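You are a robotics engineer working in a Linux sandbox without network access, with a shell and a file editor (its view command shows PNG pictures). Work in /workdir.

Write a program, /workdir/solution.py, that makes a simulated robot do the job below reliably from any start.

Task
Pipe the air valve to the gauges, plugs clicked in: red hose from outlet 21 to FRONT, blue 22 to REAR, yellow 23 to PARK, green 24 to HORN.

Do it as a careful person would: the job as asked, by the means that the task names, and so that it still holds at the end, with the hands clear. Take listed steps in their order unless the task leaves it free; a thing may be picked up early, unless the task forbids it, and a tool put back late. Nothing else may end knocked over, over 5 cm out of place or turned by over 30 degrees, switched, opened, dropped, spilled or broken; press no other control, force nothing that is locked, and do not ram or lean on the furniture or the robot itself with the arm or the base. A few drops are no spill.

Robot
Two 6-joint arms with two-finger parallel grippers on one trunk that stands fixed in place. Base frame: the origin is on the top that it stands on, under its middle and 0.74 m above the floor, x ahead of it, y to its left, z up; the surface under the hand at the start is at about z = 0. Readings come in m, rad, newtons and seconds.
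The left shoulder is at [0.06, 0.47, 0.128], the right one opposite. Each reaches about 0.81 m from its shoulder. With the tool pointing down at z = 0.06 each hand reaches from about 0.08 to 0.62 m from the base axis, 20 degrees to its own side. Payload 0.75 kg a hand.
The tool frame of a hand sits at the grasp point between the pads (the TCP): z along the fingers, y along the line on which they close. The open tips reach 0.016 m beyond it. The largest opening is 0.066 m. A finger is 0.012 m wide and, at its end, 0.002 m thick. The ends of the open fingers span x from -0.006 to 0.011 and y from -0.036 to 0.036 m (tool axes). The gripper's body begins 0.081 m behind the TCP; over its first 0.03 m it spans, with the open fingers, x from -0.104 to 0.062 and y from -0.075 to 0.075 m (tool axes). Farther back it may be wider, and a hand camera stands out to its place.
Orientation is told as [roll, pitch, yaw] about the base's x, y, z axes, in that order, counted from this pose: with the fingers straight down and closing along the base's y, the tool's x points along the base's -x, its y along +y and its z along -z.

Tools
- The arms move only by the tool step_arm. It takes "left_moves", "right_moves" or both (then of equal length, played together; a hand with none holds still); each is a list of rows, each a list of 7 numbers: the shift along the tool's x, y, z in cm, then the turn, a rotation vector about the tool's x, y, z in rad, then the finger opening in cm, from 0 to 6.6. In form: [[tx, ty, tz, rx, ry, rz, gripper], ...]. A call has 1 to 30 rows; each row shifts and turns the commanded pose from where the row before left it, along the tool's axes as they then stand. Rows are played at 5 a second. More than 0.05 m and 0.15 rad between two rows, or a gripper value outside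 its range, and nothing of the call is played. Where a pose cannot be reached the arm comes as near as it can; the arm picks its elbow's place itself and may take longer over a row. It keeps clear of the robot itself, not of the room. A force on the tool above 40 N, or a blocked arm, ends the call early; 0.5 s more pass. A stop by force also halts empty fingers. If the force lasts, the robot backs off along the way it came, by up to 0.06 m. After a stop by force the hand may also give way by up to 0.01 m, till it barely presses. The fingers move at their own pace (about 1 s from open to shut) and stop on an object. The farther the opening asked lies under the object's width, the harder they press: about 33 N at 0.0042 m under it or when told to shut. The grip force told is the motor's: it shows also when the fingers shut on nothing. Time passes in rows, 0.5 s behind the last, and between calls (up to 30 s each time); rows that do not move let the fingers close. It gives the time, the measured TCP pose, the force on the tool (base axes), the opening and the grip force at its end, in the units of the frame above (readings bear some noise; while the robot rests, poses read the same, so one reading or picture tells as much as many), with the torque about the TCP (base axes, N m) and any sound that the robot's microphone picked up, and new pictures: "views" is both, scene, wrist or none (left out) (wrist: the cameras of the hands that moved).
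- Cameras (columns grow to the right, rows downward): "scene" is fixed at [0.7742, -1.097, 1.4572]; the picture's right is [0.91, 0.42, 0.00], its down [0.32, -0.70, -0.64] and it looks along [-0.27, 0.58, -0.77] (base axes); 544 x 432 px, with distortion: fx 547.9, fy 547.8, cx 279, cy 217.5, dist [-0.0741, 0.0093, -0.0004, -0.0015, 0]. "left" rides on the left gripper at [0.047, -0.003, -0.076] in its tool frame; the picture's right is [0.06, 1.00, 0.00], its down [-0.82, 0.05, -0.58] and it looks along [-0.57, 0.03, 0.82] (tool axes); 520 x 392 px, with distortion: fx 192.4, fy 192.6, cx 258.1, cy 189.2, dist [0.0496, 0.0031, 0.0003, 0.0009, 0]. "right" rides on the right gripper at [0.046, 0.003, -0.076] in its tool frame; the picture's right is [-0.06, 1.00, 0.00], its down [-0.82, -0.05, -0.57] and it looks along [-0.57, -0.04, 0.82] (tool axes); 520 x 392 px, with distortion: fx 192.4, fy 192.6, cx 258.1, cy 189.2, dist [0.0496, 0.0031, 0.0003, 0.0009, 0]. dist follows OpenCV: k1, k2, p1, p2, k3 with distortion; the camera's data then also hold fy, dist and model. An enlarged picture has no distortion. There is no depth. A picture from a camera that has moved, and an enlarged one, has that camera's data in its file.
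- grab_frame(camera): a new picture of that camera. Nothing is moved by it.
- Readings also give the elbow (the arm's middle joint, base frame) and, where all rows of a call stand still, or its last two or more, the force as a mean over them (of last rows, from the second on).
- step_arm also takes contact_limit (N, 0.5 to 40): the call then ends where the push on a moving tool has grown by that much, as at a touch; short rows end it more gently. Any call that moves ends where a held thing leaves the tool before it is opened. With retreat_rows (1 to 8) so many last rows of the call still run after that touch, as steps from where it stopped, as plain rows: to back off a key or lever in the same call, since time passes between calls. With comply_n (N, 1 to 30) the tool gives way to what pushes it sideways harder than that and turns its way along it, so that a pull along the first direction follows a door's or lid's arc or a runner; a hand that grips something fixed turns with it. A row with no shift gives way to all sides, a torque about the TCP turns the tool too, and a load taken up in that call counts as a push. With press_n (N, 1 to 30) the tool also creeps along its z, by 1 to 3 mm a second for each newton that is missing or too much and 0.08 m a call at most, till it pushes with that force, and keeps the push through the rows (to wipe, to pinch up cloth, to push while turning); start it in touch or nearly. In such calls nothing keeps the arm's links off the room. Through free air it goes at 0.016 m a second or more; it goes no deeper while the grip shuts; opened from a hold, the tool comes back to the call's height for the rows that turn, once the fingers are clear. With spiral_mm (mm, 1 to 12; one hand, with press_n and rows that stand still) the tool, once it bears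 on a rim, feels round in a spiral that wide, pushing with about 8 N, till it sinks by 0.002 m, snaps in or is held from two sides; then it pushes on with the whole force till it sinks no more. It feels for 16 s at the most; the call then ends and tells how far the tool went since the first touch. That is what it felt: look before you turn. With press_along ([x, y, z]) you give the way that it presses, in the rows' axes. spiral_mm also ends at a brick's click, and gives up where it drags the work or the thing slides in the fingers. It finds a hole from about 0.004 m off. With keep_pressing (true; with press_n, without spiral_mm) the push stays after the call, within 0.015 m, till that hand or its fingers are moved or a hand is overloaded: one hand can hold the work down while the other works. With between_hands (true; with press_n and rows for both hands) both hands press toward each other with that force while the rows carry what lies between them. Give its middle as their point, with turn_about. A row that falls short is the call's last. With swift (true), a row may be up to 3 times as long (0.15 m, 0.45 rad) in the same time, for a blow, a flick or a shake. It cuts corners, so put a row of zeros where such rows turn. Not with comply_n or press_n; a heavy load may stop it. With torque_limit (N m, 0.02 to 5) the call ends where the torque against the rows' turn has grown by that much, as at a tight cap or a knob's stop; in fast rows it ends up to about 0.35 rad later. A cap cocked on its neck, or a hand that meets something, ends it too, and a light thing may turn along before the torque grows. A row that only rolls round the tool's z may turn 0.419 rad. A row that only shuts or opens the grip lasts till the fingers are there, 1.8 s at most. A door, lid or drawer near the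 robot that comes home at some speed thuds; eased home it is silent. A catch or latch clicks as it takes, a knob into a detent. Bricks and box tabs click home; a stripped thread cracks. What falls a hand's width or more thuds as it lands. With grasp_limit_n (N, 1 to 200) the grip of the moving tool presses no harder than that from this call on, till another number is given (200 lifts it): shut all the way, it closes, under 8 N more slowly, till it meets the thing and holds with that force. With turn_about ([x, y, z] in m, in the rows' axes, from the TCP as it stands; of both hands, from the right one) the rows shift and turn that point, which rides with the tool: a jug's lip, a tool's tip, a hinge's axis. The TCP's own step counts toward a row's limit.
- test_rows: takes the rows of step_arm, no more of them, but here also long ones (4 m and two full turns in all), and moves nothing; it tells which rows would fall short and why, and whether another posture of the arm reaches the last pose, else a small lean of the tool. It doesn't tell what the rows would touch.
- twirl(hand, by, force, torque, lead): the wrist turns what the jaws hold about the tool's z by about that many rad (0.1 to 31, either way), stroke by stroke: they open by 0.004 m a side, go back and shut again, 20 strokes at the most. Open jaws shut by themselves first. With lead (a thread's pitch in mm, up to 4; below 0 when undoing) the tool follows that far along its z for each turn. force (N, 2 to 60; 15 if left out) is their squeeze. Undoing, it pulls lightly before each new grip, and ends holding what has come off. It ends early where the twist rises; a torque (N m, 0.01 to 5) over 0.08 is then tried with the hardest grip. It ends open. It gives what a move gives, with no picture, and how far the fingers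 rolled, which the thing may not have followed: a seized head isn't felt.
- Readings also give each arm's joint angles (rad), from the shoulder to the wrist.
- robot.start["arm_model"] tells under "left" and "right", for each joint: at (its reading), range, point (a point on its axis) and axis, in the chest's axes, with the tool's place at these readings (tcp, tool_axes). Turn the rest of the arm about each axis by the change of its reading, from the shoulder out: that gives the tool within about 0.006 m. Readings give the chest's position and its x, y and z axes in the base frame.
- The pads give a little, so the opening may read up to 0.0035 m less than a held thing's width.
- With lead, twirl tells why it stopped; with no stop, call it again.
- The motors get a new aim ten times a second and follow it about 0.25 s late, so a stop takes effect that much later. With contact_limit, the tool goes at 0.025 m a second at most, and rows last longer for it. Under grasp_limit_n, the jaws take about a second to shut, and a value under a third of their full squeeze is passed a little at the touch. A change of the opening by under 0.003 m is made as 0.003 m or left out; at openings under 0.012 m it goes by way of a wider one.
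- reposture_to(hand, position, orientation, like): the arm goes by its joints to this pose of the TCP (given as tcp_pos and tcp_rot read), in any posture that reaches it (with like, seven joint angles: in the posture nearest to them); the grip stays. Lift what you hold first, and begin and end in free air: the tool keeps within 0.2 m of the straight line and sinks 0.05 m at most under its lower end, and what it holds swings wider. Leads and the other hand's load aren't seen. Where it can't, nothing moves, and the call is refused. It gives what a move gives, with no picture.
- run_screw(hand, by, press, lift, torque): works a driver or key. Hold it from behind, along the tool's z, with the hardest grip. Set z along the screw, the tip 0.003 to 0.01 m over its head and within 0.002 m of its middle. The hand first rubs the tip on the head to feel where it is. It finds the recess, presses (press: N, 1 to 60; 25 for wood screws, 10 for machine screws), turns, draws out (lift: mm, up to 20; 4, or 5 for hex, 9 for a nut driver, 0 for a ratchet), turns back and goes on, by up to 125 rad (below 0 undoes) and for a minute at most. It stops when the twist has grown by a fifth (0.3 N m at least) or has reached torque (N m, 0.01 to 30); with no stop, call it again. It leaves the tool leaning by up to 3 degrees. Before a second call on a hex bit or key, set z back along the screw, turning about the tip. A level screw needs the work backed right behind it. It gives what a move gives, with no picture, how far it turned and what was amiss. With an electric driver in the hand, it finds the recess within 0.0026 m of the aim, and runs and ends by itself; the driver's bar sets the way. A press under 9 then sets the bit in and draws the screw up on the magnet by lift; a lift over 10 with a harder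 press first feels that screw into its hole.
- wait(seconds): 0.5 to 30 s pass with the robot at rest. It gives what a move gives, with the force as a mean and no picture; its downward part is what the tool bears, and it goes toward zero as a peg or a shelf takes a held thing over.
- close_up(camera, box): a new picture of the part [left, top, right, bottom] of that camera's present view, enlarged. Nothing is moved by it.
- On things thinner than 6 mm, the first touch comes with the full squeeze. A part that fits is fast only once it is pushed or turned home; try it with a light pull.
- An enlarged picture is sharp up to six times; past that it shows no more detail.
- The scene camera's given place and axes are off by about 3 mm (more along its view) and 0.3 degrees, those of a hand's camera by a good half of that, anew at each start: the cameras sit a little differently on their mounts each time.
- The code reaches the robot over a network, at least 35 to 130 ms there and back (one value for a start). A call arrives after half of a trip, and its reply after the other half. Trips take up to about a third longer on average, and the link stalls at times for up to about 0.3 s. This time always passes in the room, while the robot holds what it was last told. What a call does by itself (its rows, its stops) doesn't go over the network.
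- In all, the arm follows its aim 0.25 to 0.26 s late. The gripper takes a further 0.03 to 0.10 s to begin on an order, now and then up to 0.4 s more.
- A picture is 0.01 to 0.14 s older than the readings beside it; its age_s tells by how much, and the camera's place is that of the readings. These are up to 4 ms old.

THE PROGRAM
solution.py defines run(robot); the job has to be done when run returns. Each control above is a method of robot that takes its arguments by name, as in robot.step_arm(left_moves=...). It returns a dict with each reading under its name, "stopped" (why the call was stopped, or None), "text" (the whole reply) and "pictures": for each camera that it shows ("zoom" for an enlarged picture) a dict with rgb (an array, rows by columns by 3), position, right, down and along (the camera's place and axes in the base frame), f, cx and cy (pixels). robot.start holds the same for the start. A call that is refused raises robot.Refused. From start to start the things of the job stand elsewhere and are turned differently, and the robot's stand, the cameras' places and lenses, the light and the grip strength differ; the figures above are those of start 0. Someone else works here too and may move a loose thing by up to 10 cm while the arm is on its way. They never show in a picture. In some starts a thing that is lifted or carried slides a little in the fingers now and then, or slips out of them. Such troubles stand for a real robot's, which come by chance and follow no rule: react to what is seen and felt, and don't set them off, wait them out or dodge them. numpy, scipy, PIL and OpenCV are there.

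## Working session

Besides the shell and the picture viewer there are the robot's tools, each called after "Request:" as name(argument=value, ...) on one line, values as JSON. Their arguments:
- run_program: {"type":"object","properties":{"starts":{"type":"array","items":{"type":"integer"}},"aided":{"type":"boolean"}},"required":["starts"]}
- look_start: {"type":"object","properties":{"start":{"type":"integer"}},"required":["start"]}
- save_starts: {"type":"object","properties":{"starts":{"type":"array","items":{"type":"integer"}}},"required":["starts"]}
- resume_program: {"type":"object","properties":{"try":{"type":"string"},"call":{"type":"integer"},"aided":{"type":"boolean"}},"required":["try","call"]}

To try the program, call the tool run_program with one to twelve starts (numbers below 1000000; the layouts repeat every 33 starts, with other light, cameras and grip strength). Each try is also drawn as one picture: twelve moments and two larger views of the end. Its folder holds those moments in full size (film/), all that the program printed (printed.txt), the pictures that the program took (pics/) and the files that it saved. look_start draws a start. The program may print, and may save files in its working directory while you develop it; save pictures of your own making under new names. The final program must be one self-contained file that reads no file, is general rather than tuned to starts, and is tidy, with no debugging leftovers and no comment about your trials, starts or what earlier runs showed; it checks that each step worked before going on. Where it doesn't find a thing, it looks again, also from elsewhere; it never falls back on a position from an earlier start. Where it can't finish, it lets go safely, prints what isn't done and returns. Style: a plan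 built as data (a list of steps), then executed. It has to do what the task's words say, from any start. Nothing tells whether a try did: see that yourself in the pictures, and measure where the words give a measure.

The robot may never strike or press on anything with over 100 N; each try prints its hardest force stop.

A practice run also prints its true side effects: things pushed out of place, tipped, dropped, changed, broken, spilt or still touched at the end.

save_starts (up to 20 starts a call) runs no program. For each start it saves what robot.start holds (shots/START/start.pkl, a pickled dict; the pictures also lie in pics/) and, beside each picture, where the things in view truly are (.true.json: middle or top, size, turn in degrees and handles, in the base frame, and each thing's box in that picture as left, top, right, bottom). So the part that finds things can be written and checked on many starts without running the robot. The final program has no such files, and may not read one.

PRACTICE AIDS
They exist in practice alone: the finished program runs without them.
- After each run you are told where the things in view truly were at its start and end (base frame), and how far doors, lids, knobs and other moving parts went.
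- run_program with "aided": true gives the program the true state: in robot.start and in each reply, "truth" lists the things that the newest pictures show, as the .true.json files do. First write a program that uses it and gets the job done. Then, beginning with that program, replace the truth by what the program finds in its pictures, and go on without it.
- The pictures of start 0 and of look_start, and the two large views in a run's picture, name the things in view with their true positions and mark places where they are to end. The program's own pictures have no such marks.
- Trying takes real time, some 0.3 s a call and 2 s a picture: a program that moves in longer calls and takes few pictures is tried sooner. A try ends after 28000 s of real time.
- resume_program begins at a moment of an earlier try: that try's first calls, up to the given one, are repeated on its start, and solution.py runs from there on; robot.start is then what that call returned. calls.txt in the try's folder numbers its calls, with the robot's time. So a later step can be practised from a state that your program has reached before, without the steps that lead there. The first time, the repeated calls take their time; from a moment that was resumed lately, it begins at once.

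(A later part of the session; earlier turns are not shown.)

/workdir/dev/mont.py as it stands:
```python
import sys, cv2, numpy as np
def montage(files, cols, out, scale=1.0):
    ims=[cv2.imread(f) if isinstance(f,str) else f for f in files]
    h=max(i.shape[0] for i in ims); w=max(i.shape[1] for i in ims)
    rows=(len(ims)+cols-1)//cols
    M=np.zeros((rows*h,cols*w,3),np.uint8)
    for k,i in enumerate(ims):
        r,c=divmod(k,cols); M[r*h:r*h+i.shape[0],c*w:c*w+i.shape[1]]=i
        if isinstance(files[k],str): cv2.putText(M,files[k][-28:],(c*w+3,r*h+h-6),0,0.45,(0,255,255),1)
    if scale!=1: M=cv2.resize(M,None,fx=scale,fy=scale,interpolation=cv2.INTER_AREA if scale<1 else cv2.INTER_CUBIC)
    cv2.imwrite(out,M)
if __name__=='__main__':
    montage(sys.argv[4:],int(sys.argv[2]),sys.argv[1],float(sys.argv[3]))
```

Request:
run_program(starts=[127,128,129,130,131,155,201,202,204,210,214,219])

```text
start 127: the program ran to its end; ended at 666 s after 304 calls; force stops 0; side effects: none; picture: runs/048_start127/film.png
truly, at the start (base frame, m): red air hose middle [0.409, -0.018, 0.016]; red hose plug middle [0.397, -0.271, 0.019], turned -92.0 degrees; red hose plug middle [0.421, 0.235, 0.019], turned -91.0 degrees; blue air hose middle [0.488, -0.022, 0.016]; blue hose plug middle [0.477, -0.275, 0.019], turned -92.0 degrees; blue hose plug middle [0.501, 0.232, 0.019], turned -91.0 degrees; yellow air hose middle [0.366, -0.08, 0.016]; yellow hose plug middle [0.354, -0.333, 0.019], turned -92.0 degrees; yellow hose plug middle [0.378, 0.173, 0.019], turned -91.0 degrees; green air hose middle [0.445, -0.084, 0.016]; green hose plug middle [0.434, -0.337, 0.019], turned -92.0 degrees; green hose plug middle [0.458, 0.169, 0.019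], turned -91.0 degrees; air valve test rig middle [0.262, -0.043, 0.058], turned 87.0 degrees; air valve job board middle [0.35, -0.047, 0.006], turned 87.0 degrees
truly, at the end (base frame, m): red air hose middle [0.28, -0.083, 0.195]; red hose plug middle [0.285, -0.196, 0.07], turned 122.0 degrees; red hose plug middle [0.286, 0.03, 0.07], turned 68.0 degrees; blue air hose middle [0.279, 0.004, 0.188]; blue hose plug middle [0.288, -0.135, 0.07], turned 56.0 degrees; blue hose plug middle [0.292, 0.14, 0.07], turned 50.0 degrees; yellow air hose middle [0.262, -0.11, 0.198]; yellow hose plug middle [0.225, -0.193, 0.071], turned 133.0 degrees; yellow hose plug middle [0.284, -0.025, 0.07], turned 28.0 degrees; green air hose middle [0.258, -0.022, 0.195]; green hose plug middle [0.228, -0.132, 0.07], turned 53.0 degrees; green hose plug middle [0.289, 0.085, 0.07], turned -8.0 degrees; air valve job board middle [0.349, -0.047, 0.006], turned 87.0 degrees; air valve test rig middle [0.26, -0.044, 0.058], turned 87.0 degrees
seated 8 real 2065

start 128: the program ran to its end; ended at 910 s after 406 calls; force stops 0; side effects: none; picture: runs/048_start128/film.png
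truly, at the start (base frame, m): red air hose middle [0.419, 0.012, 0.016]; red hose plug middle [0.418, -0.242, 0.019], turned -90.0 degrees; red hose plug middle [0.421, 0.265, 0.019], turned -89.0 degrees; blue air hose middle [0.499, 0.011, 0.016]; blue hose plug middle [0.498, -0.242, 0.019], turned -89.0 degrees; blue hose plug middle [0.501, 0.265, 0.019], turned -89.0 degrees; yellow air hose middle [0.379, -0.052, 0.016]; yellow hose plug middle [0.378, -0.305, 0.019], turned -90.0 degrees; yellow hose plug middle [0.381, 0.202, 0.019], turned -89.0 degrees; green air hose middle [0.459, -0.052, 0.016]; green hose plug middle [0.458, -0.306, 0.019], turned -90.0 degrees; green hose plug middle [0.461, 0.201, 0.019], turned -89.0 degrees; air valve test rig middle [0.273, -0.019, 0.058], turned 90.0 degrees; air valve job board middle [0.361, -0.02, 0.006], turned 90.0 degrees
truly, at the end (base frame, m): red air hose middle [0.276, -0.056, 0.192]; red hose plug middle [0.304, -0.17, 0.071], turned 94.0 degrees; red hose plug middle [0.295, 0.056, 0.07], turned 71.0 degrees; blue air hose middle [0.275, 0.004, 0.177]; blue hose plug middle [0.304, -0.11, 0.07], turned 56.0 degrees; blue hose plug middle [0.296, 0.166, 0.07], turned 83.0 degrees; yellow air hose middle [0.26, -0.1, 0.195]; yellow hose plug middle [0.244, -0.17, 0.07], turned 74.0 degrees; yellow hose plug middle [0.295, 0.001, 0.07], turned 81.0 degrees; green air hose middle [0.262, 0.004, 0.194]; green hose plug middle [0.244, -0.109, 0.07], turned 55.0 degrees; green hose plug middle [0.296, 0.11, 0.07], turned 21.0 degrees; air valve job board middle [0.361, -0.02, 0.006], turned 90.0 degrees; air valve test rig middle [0.273, -0.019, 0.058], turned 90.0 degrees
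398s [take yellow 23 0.2617993877991494] the yellow plug is no longer where it was
seated 8 real 2540

start 129: the program ran to its end; ended at 775 s after 367 calls; force stops 0; side effects: none; picture: runs/048_start129/film.png
truly, at the start (base frame, m): red air hose middle [0.394, 0.01, 0.016]; red hose plug middle [0.423, -0.242, 0.019], turned -83.0 degrees; red hose plug middle [0.367, 0.262, 0.019], turned -82.0 degrees; blue air hose middle [0.474, 0.019, 0.016]; blue hose plug middle [0.502, -0.233, 0.019], turned -83.0 degrees; blue hose plug middle [0.447, 0.271, 0.019], turned -82.0 degrees; yellow air hose middle [0.362, -0.058, 0.016]; yellow hose plug middle [0.39, -0.31, 0.019], turned -83.0 degrees; yellow hose plug middle [0.335, 0.194, 0.019], turned -82.0 degrees; green air hose middle [0.441, -0.049, 0.016]; green hose plug middle [0.47, -0.301, 0.019], turned -83.0 degrees; green hose plug middle [0.414, 0.203, 0.019], turned -82.0 degrees; air valve test rig middle [0.253, -0.037, 0.058], turned 96.0 degrees; air valve job board middle [0.341, -0.028, 0.006], turned 96.0 degrees
truly, at the end (base frame, m): red air hose middle [0.277, -0.075, 0.195]; red hose plug middle [0.298, -0.186, 0.07], turned 91.0 degrees; red hose plug middle [0.265, 0.037, 0.07], turned 86.0 degrees; blue air hose middle [0.263, 0.011, 0.188]; blue hose plug middle [0.292, -0.126, 0.071], turned 42.0 degrees; blue hose plug middle [0.254, 0.146, 0.07], turned 58.0 degrees; yellow air hose middle [0.263, -0.105, 0.198]; yellow hose plug middle [0.238, -0.192, 0.07], turned 103.0 degrees; yellow hose plug middle [0.271, -0.017, 0.07], turned 59.0 degrees; green air hose middle [0.247, -0.019, 0.195]; green hose plug middle [0.232, -0.132, 0.07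], turned 61.0 degrees; green hose plug middle [0.26, 0.092, 0.07], turned 29.0 degrees; air valve job board middle [0.34, -0.028, 0.006], turned 96.0 degrees; air valve test rig middle [0.251, -0.04, 0.058], turned 96.0 degrees
230s [take blue REAR] the plug slipped out of the right hand
273s [take blue 22] the right hand has a poor grip on the blue plug
seated 8 real 2314

start 130: the program ran to its end; ended at 638 s after 299 calls; force stops 0; side effects: none; picture: runs/048_start130/film.png
truly, at the start (base frame, m): red air hose middle [0.396, 0.054, 0.016]; red hose plug middle [0.392, -0.2, 0.019], turned -90.0 degrees; red hose plug middle [0.401, 0.307, 0.019], turned -89.0 degrees; blue air hose middle [0.476, 0.052, 0.016]; blue hose plug middle [0.472, -0.201, 0.019], turned -90.0 degrees; blue hose plug middle [0.481, 0.306, 0.019], turned -90.0 degrees; yellow air hose middle [0.355, -0.01, 0.016]; yellow hose plug middle [0.351, -0.263, 0.019], turned -90.0 degrees; yellow hose plug middle [0.36, 0.244, 0.019], turned -90.0 degrees; green air hose middle [0.435, -0.011, 0.016]; green hose plug middle [0.431, -0.265, 0.019], turned -90.0 degrees; green hose plug middle [0.44, 0.242, 0.019], turned -89.0 degrees; air valve test rig middle [0.25, 0.024, 0.058], turned 89.0 degrees; air valve job board middle [0.338, 0.023, 0.006], turned 89.0 degrees
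truly, at the end (base frame, m): red air hose middle [0.27, -0.016, 0.194]; red hose plug middle [0.278, -0.128, 0.07], turned 123.0 degrees; red hose plug middle [0.273, 0.098, 0.07], turned 73.0 degrees; blue air hose middle [0.267, 0.071, 0.188]; blue hose plug middle [0.275, 0.207, 0.07], turned 75.0 degrees; yellow air hose middle [0.252, -0.043, 0.199]; yellow hose plug middle [0.218, -0.127, 0.071], turned 118.0 degrees; yellow hose plug middle [0.272, 0.043, 0.071], turned 23.0 degrees; green air hose middle [0.248, 0.045, 0.195]; green hose plug middle [0.219, -0.066, 0.07], turned 54.0 degrees; green hose plug middle [0.274, 0.153, 0.07], turned 21.0 degrees; air valve job board middle [0.339, 0.022, 0.006], turned 89.0 degrees; air valve test rig middle [0.25, 0.023, 0.058], turned 89.0 degrees
seated 8 real 2025

start 131: the program ran to its end; ended at 763 s after 352 calls; force stops 0; side effects: none; picture: runs/048_start131/film.png
truly, at the start (base frame, m): red air hose middle [0.418, -0.02, 0.016]; red hose plug middle [0.416, -0.273, 0.019], turned -90.0 degrees; red hose plug middle [0.421, 0.234, 0.019], turned -89.0 degrees; blue air hose middle [0.498, -0.021, 0.016]; blue hose plug middle [0.496, -0.274, 0.019], turned -89.0 degrees; blue hose plug middle [0.501, 0.233, 0.019], turned -89.0 degrees; yellow air hose middle [0.378, -0.083, 0.016]; yellow hose plug middle [0.376, -0.337, 0.019], turned -90.0 degrees; yellow hose plug middle [0.381, 0.17, 0.019], turned -89.0 degrees; green air hose middle [0.457, -0.084, 0.016]; green hose plug middle [0.456, -0.338, 0.019], turned -90.0 degrees; green hose plug middle [0.461, 0.169, 0.019], turned -89.0 degrees; air valve test rig middle [0.272, -0.05, 0.058], turned 89.0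 degrees; air valve job board middle [0.36, -0.051, 0.006], turned 89.0 degrees
truly, at the end (base frame, m): red air hose middle [0.292, -0.089, 0.195]; red hose plug middle [0.301, -0.202, 0.07], turned 67.0 degrees; red hose plug middle [0.294, 0.024, 0.07], turned 74.0 degrees; blue air hose middle [0.289, -0.003, 0.188]; blue hose plug middle [0.302, -0.141, 0.07], turned 30.0 degrees; blue hose plug middle [0.295, 0.133, 0.07], turned 54.0 degrees; yellow air hose middle [0.274, -0.116, 0.199]; yellow hose plug middle [0.293, -0.031, 0.07], turned 28.0 degrees; green air hose middle [0.269, -0.029, 0.194]; green hose plug middle [0.295, 0.079, 0.07], turned -6.0 degrees; air valve job board middle [0.36, -0.052, 0.006], turned 89.0 degrees; air valve test rig middle [0.271, -0.051, 0.058], turned 89.0 degrees
seated 8 real 2303

start 155: the program ran to its end; ended at 650 s after 302 calls; force stops 0; side effects: none; picture: runs/048_start155/film.png
truly, at the start (base frame, m): red air hose middle [0.403, 0.032, 0.016]; red hose plug middle [0.397, -0.221, 0.019], turned -91.0 degrees; red hose plug middle [0.41, 0.285, 0.019], turned -90.0 degrees; blue air hose middle [0.483, 0.03, 0.016]; blue hose plug middle [0.477, -0.223, 0.019], turned -90.0 degrees; blue hose plug middle [0.49, 0.283, 0.019], turned -90.0 degrees; yellow air hose middle [0.361, -0.031, 0.016]; yellow hose plug middle [0.355, -0.284, 0.019], turned -91.0 degrees; yellow hose plug middle [0.369, 0.223, 0.019], turned -90.0 degrees; green air hose middle [0.441, -0.033, 0.016]; green hose plug middle [0.435, -0.286, 0.019], turned -91.0 degrees; green hose plug middle [0.449, 0.22, 0.019], turned -90.0 degrees; air valve test rig middle [0.257, 0.004, 0.058], turned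 88.0 degrees; air valve job board middle [0.345, 0.002, 0.006], turned 88.0 degrees
truly, at the end (base frame, m): red air hose middle [0.274, -0.035, 0.196]; red hose plug middle [0.28, -0.149, 0.071], turned 65.0 degrees; red hose plug middle [0.279, 0.077, 0.071], turned 68.0 degrees; blue air hose middle [0.274, 0.049, 0.188]; blue hose plug middle [0.283, -0.088, 0.07], turned 28.0 degrees; blue hose plug middle [0.283, 0.187, 0.071], turned 82.0 degrees; yellow air hose middle [0.255, -0.062, 0.198]; yellow hose plug middle [0.221, -0.146, 0.07], turned 84.0 degrees; yellow hose plug middle [0.277, 0.022, 0.07], turned 12.0 degrees; green air hose middle [0.253, 0.024, 0.195]; green hose plug middle [0.281, 0.132, 0.07], turned 17.0 degrees; air valve job board middle [0.344, 0.001, 0.006], turned 88.0 degrees; air valve test rig middle [0.254, 0.003, 0.058], turned 88.0 degrees
seated 8 real 2093

start 201: the program ran to its end; ended at 831 s after 375 calls; force stops 0; side effects: none; picture: runs/048_start201/film.png
truly, at the start (base frame, m): red air hose middle [0.392, 0.069, 0.016]; red hose plug middle [0.383, -0.184, 0.019], turned -92.0 degrees; red hose plug middle [0.403, 0.322, 0.019], turned -91.0 degrees; blue air hose middle [0.472, 0.066, 0.016]; blue hose plug middle [0.463, -0.187, 0.019], turned -91.0 degrees; blue hose plug middle [0.483, 0.319, 0.019], turned -91.0 degrees; yellow air hose middle [0.35, 0.007, 0.016]; yellow hose plug middle [0.34, -0.247, 0.019], turned -92.0 degrees; yellow hose plug middle [0.36, 0.26, 0.019], turned -91.0 degrees; green air hose middle [0.429, 0.003, 0.016]; green hose plug middle [0.42, -0.25, 0.019], turned -92.0 degrees; green hose plug middle [0.44, 0.257, 0.019], turned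 -91.0 degrees; air valve test rig middle [0.246, 0.043, 0.058], turned 88.0 degrees; air valve job board middle [0.333, 0.039, 0.006], turned 88.0 degrees
truly, at the end (base frame, m): red air hose middle [0.226, 0.012, 0.096]; red hose plug middle [0.271, -0.108, 0.07], turned 118.0 degrees; red hose plug middle [0.269, 0.117, 0.07], turned 57.0 degrees; blue air hose middle [0.267, 0.086, 0.188]; blue hose plug middle [0.274, 0.227, 0.07], turned 108.0 degrees; yellow air hose middle [0.244, -0.022, 0.199]; yellow hose plug middle [0.211, -0.106, 0.07], turned 72.0 degrees; yellow hose plug middle [0.268, 0.062, 0.07], turned 52.0 degrees; green air hose middle [0.247, 0.062, 0.195]; green hose plug middle [0.213, -0.046, 0.07], turned 13.0 degrees; green hose plug middle [0.272, 0.172, 0.07], turned 22.0 degrees; air valve job board middle [0.333, 0.039, 0.006], turned 88.0 degrees; air valve test rig middle [0.245, 0.043, 0.058], turned 88.0 degrees
76s [enter 21] the plug slipped out of the right hand
491s [take yellow PARK] the plug slipped out of the left hand
492s [retreat ] a move was stopped: stopped in row 2 (left hand): the held thing left the tool; the commanded pose is now the measured one
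seated 8 real 2575

start 202: the program ran to its end; ended at 1083 s after 491 calls; force stops 0; side effects: none; picture: runs/048_start202/film.png
truly, at the start (base frame, m): red air hose middle [0.4, -0.037, 0.016]; red hose plug middle [0.429, -0.289, 0.019], turned -83.0 degrees; red hose plug middle [0.372, 0.215, 0.019], turned -82.0 degrees; blue air hose middle [0.479, -0.028, 0.016]; blue hose plug middle [0.508, -0.28, 0.019], turned -82.0 degrees; blue hose plug middle [0.451, 0.224, 0.019], turned -82.0 degrees; yellow air hose middle [0.367, -0.105, 0.016]; yellow hose plug middle [0.396, -0.357, 0.019], turned -83.0 degrees; yellow hose plug middle [0.339, 0.147, 0.019], turned -82.0 degrees; green air hose middle [0.447, -0.096, 0.016]; green hose plug middle [0.476, -0.348, 0.019], turned -83.0 degrees; green hose plug middle [0.419, 0.156, 0.019], turned -82.0 degrees; air valve test rig middle [0.259, -0.085, 0.058], turned 96.0 degrees; air valve job board middle [0.346, -0.075, 0.006], turned 96.0 degrees
truly, at the end (base frame, m): red air hose middle [0.282, -0.123, 0.195]; red hose plug middle [0.303, -0.234, 0.07], turned 100.0 degrees; red hose plug middle [0.27, -0.011, 0.07], turned 79.0 degrees; blue air hose middle [0.27, -0.039, 0.188]; blue hose plug middle [0.297, -0.174, 0.07], turned 62.0 degrees; blue hose plug middle [0.258, 0.098, 0.071], turned 115.0 degrees; yellow air hose middle [0.269, -0.153, 0.198]; yellow hose plug middle [0.244, -0.24, 0.07], turned 80.0 degrees; yellow hose plug middle [0.276, -0.065, 0.07], turned 60.0 degrees; green air hose middle [0.253, -0.065, 0.194]; green hose plug middle [0.237, -0.18, 0.07], turned 60.0 degrees; green hose plug middle [0.264, 0.044, 0.07], turned 0.0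 degrees; air valve job board middle [0.346, -0.076, 0.006], turned 97.0 degrees; air valve test rig middle [0.256, -0.088, 0.058], turned 96.0 degrees
417s [take yellow PARK] the plug slipped out of the right hand
538s [take yellow PARK] the left hand cannot grip the plug where it lies
594s [take yellow PARK] the left hand cannot grip the plug where it lies
718s [take yellow PARK] the plug slipped out of the right hand
seated 8 real 2920

start 204: the program ran to its end; ended at 668 s after 304 calls; force stops 0; side effects: none; picture: runs/048_start204/film.png
truly, at the start (base frame, m): red air hose middle [0.391, 0.036, 0.016]; red hose plug middle [0.401, -0.217, 0.019], turned -87.0 degrees; red hose plug middle [0.383, 0.289, 0.019], turned -86.0 degrees; blue air hose middle [0.471, 0.039, 0.016]; blue hose plug middle [0.481, -0.215, 0.019], turned -87.0 degrees; blue hose plug middle [0.463, 0.292, 0.019], turned -87.0 degrees; yellow air hose middle [0.353, -0.03, 0.016]; yellow hose plug middle [0.363, -0.283, 0.019], turned -87.0 degrees; yellow hose plug middle [0.345, 0.224, 0.019], turned -87.0 degrees; green air hose middle [0.433, -0.027, 0.016]; green hose plug middle [0.443, -0.28, 0.019], turned -87.0 degrees; green hose plug middle [0.425, 0.227, 0.019], turned -86.0 degrees; air valve test rig middle [0.247, -0.001, 0.058], turned 92.0 degrees; air valve job board middle [0.335, 0.002, 0.006], turned 92.0 degrees
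truly, at the end (base frame, m): red air hose middle [0.27, -0.039, 0.195]; red hose plug middle [0.282, -0.151, 0.07], turned 67.0 degrees; red hose plug middle [0.265, 0.073, 0.07], turned 102.0 degrees; blue air hose middle [0.263, 0.045, 0.188]; blue hose plug middle [0.28, -0.091, 0.07], turned 34.0 degrees; blue hose plug middle [0.262, 0.183, 0.07], turned 92.0 degrees; yellow air hose middle [0.253, -0.067, 0.198]; yellow hose plug middle [0.222, -0.153, 0.07], turned 78.0 degrees; yellow hose plug middle [0.267, 0.019, 0.07], turned 27.0 degrees; green air hose middle [0.244, 0.018, 0.195]; green hose plug middle [0.22, -0.093, 0.07], turned 29.0 degrees; green hose plug middle [0.264, 0.128, 0.07], turned 25.0 degrees; air valve job board middle [0.334, 0.001, 0.006], turned 92.0 degrees; air valve test rig middle [0.246, -0.002, 0.058], turned 92.0 degrees
seated 8 real 2175

start 210: the program ran to its end; ended at 715 s after 332 calls; force stops 0; side effects: none; picture: runs/048_start210/film.png
truly, at the start (base frame, m): red air hose middle [0.402, 0.035, 0.016]; red hose plug middle [0.394, -0.218, 0.019], turned -91.0 degrees; red hose plug middle [0.411, 0.289, 0.019], turned -90.0 degrees; blue air hose middle [0.482, 0.033, 0.016]; blue hose plug middle [0.474, -0.221, 0.019], turned -91.0 degrees; blue hose plug middle [0.491, 0.286, 0.019], turned -91.0 degrees; yellow air hose middle [0.36, -0.027, 0.016]; yellow hose plug middle [0.352, -0.281, 0.019], turned -91.0 degrees; yellow hose plug middle [0.369, 0.226, 0.019], turned -91.0 degrees; green air hose middle [0.44, -0.03, 0.016]; green hose plug middle [0.432, -0.283, 0.019], turned -91.0 degrees; green hose plug middle [0.449, 0.223, 0.019], turned -90.0 degrees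; air valve test rig middle [0.255, 0.008, 0.058], turned 88.0 degrees; air valve job board middle [0.343, 0.005, 0.006], turned 88.0 degrees
truly, at the end (base frame, m): red air hose middle [0.275, -0.03, 0.195]; red hose plug middle [0.281, -0.144, 0.07], turned 89.0 degrees; red hose plug middle [0.279, 0.082, 0.07], turned 64.0 degrees; blue air hose middle [0.277, 0.053, 0.188]; blue hose plug middle [0.283, -0.083, 0.07], turned -7.0 degrees; blue hose plug middle [0.283, 0.192, 0.07], turned 134.0 degrees; yellow air hose middle [0.256, -0.058, 0.199]; yellow hose plug middle [0.278, 0.027, 0.07], turned 13.0 degrees; green air hose middle [0.254, 0.029, 0.195]; green hose plug middle [0.223, -0.081, 0.07], turned 30.0 degrees; green hose plug middle [0.281, 0.137, 0.07], turned 6.0 degrees; air valve job board middle [0.343, 0.005, 0.006], turned 88.0 degrees; air valve test rig middle [0.255, 0.008, 0.058], turned 88.0 degrees
220s [take blue REAR] the left hand missed the blue plug
seated 8 real 2175

start 214: the program ran to its end; ended at 720 s after 330 calls; force stops 0; side effects: none; picture: runs/048_start214/film.png
truly, at the start (base frame, m): red air hose middle [0.409, -0.04, 0.016]; red hose plug middle [0.409, -0.293, 0.019], turned -89.0 degrees; red hose plug middle [0.409, 0.214, 0.019], turned -88.0 degrees; blue air hose middle [0.489, -0.04, 0.016]; blue hose plug middle [0.489, -0.293, 0.019], turned -89.0 degrees; blue hose plug middle [0.489, 0.214, 0.019], turned -89.0 degrees; yellow air hose middle [0.369, -0.104, 0.016]; yellow hose plug middle [0.369, -0.357, 0.019], turned -89.0 degrees; yellow hose plug middle [0.369, 0.15, 0.019], turned -89.0 degrees; green air hose middle [0.449, -0.104, 0.016]; green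 hose plug middle [0.449, -0.357, 0.019], turned -89.0 degrees; green hose plug middle [0.449, 0.15, 0.019], turned -88.0 degrees; air valve test rig middle [0.263, -0.071, 0.058], turned 90.0 degrees; air valve job board middle [0.351, -0.072, 0.006], turned 90.0 degrees
truly, at the end (base frame, m): red air hose middle [0.285, -0.11, 0.195]; red hose plug middle [0.295, -0.223, 0.07], turned 81.0 degrees; red hose plug middle [0.285, 0.003, 0.07], turned 76.0 degrees; blue air hose middle [0.281, -0.025, 0.188]; blue hose plug middle [0.295, -0.163, 0.07], turned 57.0 degrees; blue hose plug middle [0.285, 0.112, 0.07], turned 83.0 degrees; yellow air hose middle [0.267, -0.138, 0.198]; yellow hose plug middle [0.235, -0.223, 0.07], turned 77.0 degrees; yellow hose plug middle [0.285, -0.052, 0.07], turned 28.0 degrees; green air hose middle [0.262, -0.052, 0.195]; green hose plug middle [0.235, -0.163, 0.07], turned 30.0 degrees; green hose plug middle [0.285, 0.057, 0.07], turned 23.0 degrees; air valve job board middle [0.351, -0.072, 0.006], turned 90.0 degrees; air valve test rig middle [0.263, -0.073, 0.058], turned 90.0 degrees
seated 8 real 2227

start 219: the program ran to its end; ended at 672 s after 304 calls; force stops 0; side effects: none; picture: runs/048_start219/film.png
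truly, at the start (base frame, m): red air hose middle [0.382, 0.004, 0.016]; red hose plug middle [0.399, -0.248, 0.019], turned -86.0 degrees; red hose plug middle [0.366, 0.257, 0.019], turned -85.0 degrees; blue air hose middle [0.462, 0.01, 0.016]; blue hose plug middle [0.479, -0.243, 0.019], turned -85.0 degrees; blue hose plug middle [0.446, 0.263, 0.019], turned -85.0 degrees; yellow air hose middle [0.346, -0.062, 0.016]; yellow hose plug middle [0.364, -0.315, 0.019], turned -86.0 degrees; yellow hose plug middle [0.331, 0.191, 0.019], turned -85.0 degrees; green air hose middle [0.426, -0.057, 0.016]; green hose plug middle [0.444, -0.31, 0.019], turned -86.0 degrees; green hose plug middle [0.411, 0.196, 0.019], turned -85.0 degrees; air valve test rig middle [0.239, -0.037, 0.058], turned 94.0 degrees; air valve job board middle [0.327, -0.031, 0.006], turned 94.0 degrees
truly, at the end (base frame, m): red air hose middle [0.263, -0.073, 0.195]; red hose plug middle [0.28, -0.185, 0.07], turned 70.0 degrees; red hose plug middle [0.256, 0.039, 0.07], turned 105.0 degrees; blue air hose middle [0.254, 0.01, 0.188]; blue hose plug middle [0.276, -0.125, 0.07], turned 60.0 degrees; blue hose plug middle [0.249, 0.148, 0.07], turned 111.0 degrees; yellow air hose middle [0.248, -0.102, 0.199]; yellow hose plug middle [0.22, -0.189, 0.07], turned 81.0 degrees; yellow hose plug middle [0.26, -0.016, 0.07], turned 31.0 degrees; green air hose middle [0.235, -0.017, 0.195]; green hose plug middle [0.216, -0.129, 0.07], turned 60.0 degrees; green hose plug middle [0.252, 0.094, 0.07], turned 30.0 degrees; air valve job board middle [0.327, -0.031, 0.006], turned 94.0 degrees; air valve test rig middle [0.239, -0.038, 0.058], turned 94.0 degrees
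seated 8 real 2112
```

```bash
cd /workdir && cp -r src /tmp/src_048 && python dev/showlog.py 4 0.86 $(for s in 127 128 129 130 131 155 201 202 204 210 214 219; do echo 048_start$s/:-1; done) 045_start110/:-1 045_start111/:-1 047_start119/:-1 047_start124/:-1
```

```text
(no output)
```

View /workdir/view/a.png

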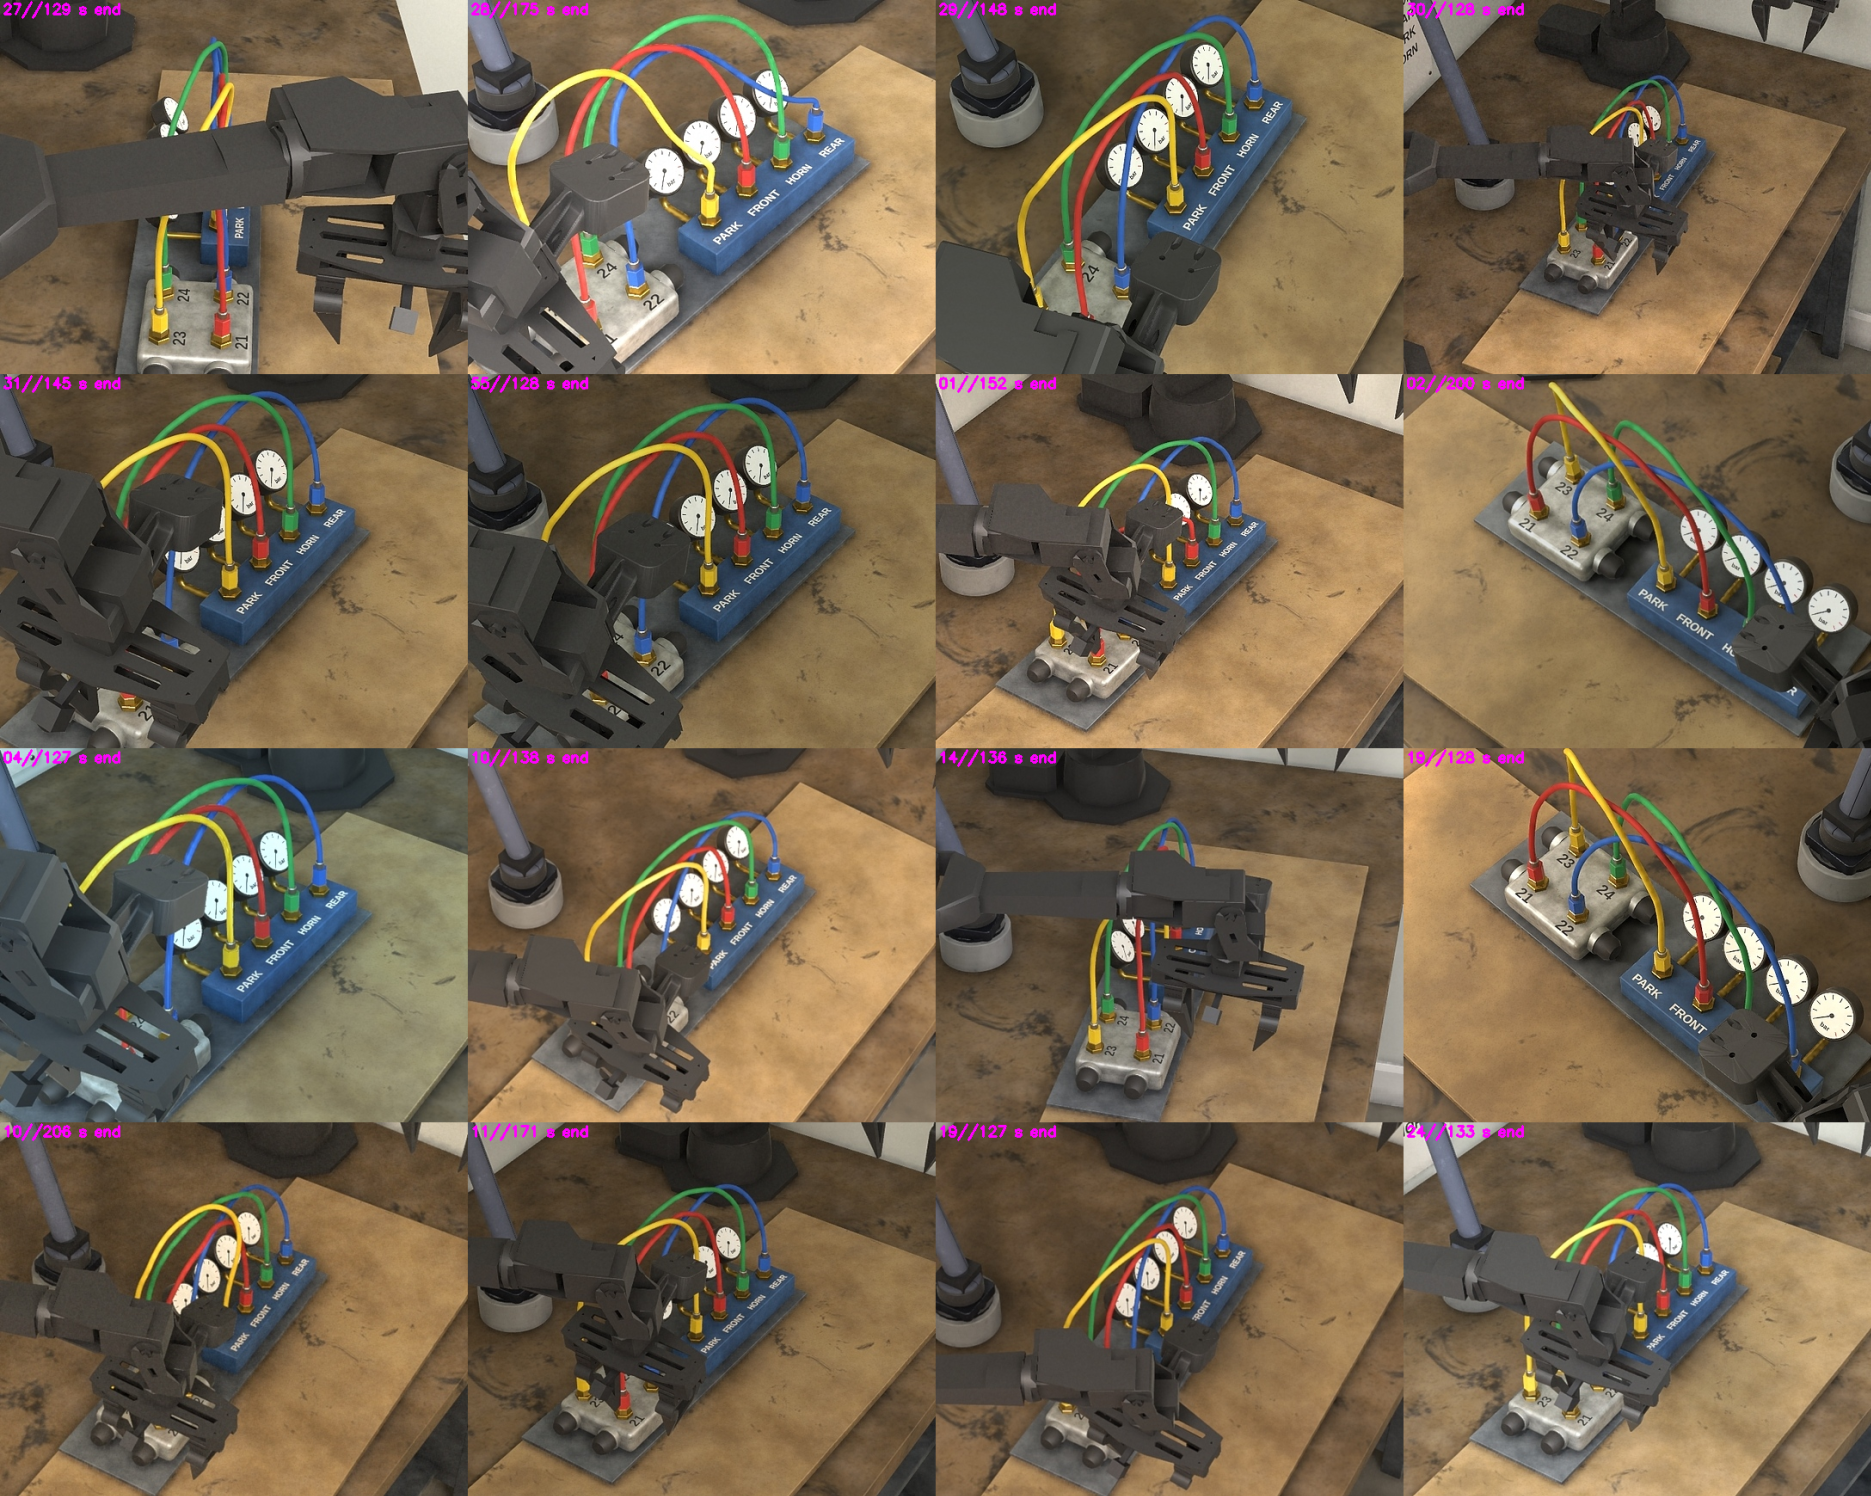

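```bash
cd /workdir; ls; wc -l src/*.py; cat build.sh; cat src/1_head.py
```

```text
build.sh
core.py
dev
pics
runs
shots
solution.py
src
start0
view
  109 src/1_head.py
  320 src/2_vision.py
  132 src/3_arms.py
  636 src/4_job.py
 1197 total
#!/bin/sh
cd /workdir; cat src/1_head.py src/2_vision.py src/3_arms.py src/4_job.py > core.py
if [ "$1" = final ]; then cp core.py solution.py; else cat core.py dev/harness.py $1 > solution.py; fi
python -c "import ast;ast.parse(open('/workdir/solution.py').read())"
"""Pipes the air valve to the gauges.

Each hose is taken by its two plugs, one in each hand, bent into an arch and clicked in, the valve end first.
The hand cameras find plugs and ports by fitting their edges; the plan is a list of steps, rebuilt after any mishap.
"""
from collections import Counter, namedtuple
from functools import cached_property
from itertools import product

import cv2
import numpy as np
from scipy.spatial.transform import Rotation

MM, DEG = 0.001, np.pi / 180
UP = np.array([0.0, 0.0, 1.0])

HOSES = {"red": ("21", "FRONT"), "blue": ("22", "REAR"), "yellow": ("23", "PARK"), "green": ("24", "HORN")}

# The rig's frame lies level with the ports' mouths: x toward the hoses, y from the valve to the gauges.
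# Each port has the hand that serves it and the side it comes from, clear of the plugs seated before.
Port = namedtuple("Port", "x y side heading")
PORTS = {
    "21": Port(0.034, -0.152, "right", -85 * DEG), "FRONT": Port(0.024, 0.073, "left", 70 * DEG),
    "22": Port(0.034, -0.092, "right", -155 * DEG), "REAR": Port(0.024, 0.183, "left", 80 * DEG),
    "23": Port(-0.026, -0.152, "right", -75 * DEG), "PARK": Port(0.024, 0.018, "left", 24 * DEG),
    "24": Port(-0.026, -0.092, "right", -155 * DEG), "HORN": Port(0.024, 0.128, "left", 24 * DEG),
}
RIG_HEIGHT = 0.059  # of the ports' mouths
LYING_HEIGHT, STANDING_HEIGHT = 0.0195, 0.036  # of a plug's middle on the board
MANIFOLD = np.array([[0.0075, -0.0095], [0.0573, -0.0095], [0.0573, 0.210], [0.0075, 0.210]])
BLOCKS = [  # x from, x to, y from, y to, top: the plate, the valve, the manifold and the gauges
    (-0.070, 0.070, -0.225, 0.225, -0.041), (-0.046, 0.061, -0.200, -0.040, 0.0),
    (0.007, 0.058, -0.010, 0.210, 0.0), (-0.070, -0.012, -0.010, 0.210, 0.045)]

# The plug's frame: z along the nose, from the front of the collar; x through two corners of the hexagon.
PLUG_TIP, PLUG_MIDDLE, PLUG_TAIL = (np.array([0.0, 0.0, z * MM]) for z in (13.3, -17.0, -35.0))
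PLUG_RADIUS, HOSE_SPAN = 8.4 * MM, 0.475  # the span lies between the plugs' middles, with a little slack
GRIP_LEAN = 38 * DEG


class Trouble(Exception):
    """A step did not work."""


# ---------------------------------------------------------------- geometry

inv = np.linalg.inv


def unit(v):
    return v / np.linalg.norm(v, axis=-1, keepdims=True)


def turn(vector):
    return Rotation.from_rotvec(vector).as_matrix()


def turn_of(axes):
    return Rotation.from_matrix(axes).as_rotvec()


def about_y(angle):
    return turn([0, angle, 0])


def about_z(angle):
    return turn([0, 0, angle])


def spins(x=(0,), y=(0,), z=(0,)):
    """All rotation vectors made of these angles, given in degrees."""
    return np.array(list(product(x, y, z))) * DEG


def pose(position=(0, 0, 0), axes=np.eye(3)):
    T = np.eye(4)
    T[:3, :3], T[:3, 3] = axes, position
    return T


def carry(T, points):
    return np.asarray(points, float) @ T[:3, :3].T + T[:3, 3]


def placed(axes, point, at):
    """The pose with these axes whose `point` lies `at` the given place."""
    return pose(at - axes @ point, axes)


def apart(A, B):
    return np.linalg.norm(A[:3, 3] - B[:3, 3]), np.linalg.norm(turn_of(A[:3, :3].T @ B[:3, :3]))


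def axes_along(axis, up=UP):
    """Axes with z along `axis` and y toward `up`."""
    x = unit(np.cross(up, axis) + 1e-9)
    return np.column_stack([x, np.cross(axis, x), axis])


def bearing(vector):
    return np.arctan2(vector[1], vector[0])


def mouth(name):
    return np.array([PORTS[name].x, PORTS[name].y, 0.0])


def middle_of(side):
    return np.mean([mouth(name) for name, port in PORTS.items() if port.side == side], axis=0)
```

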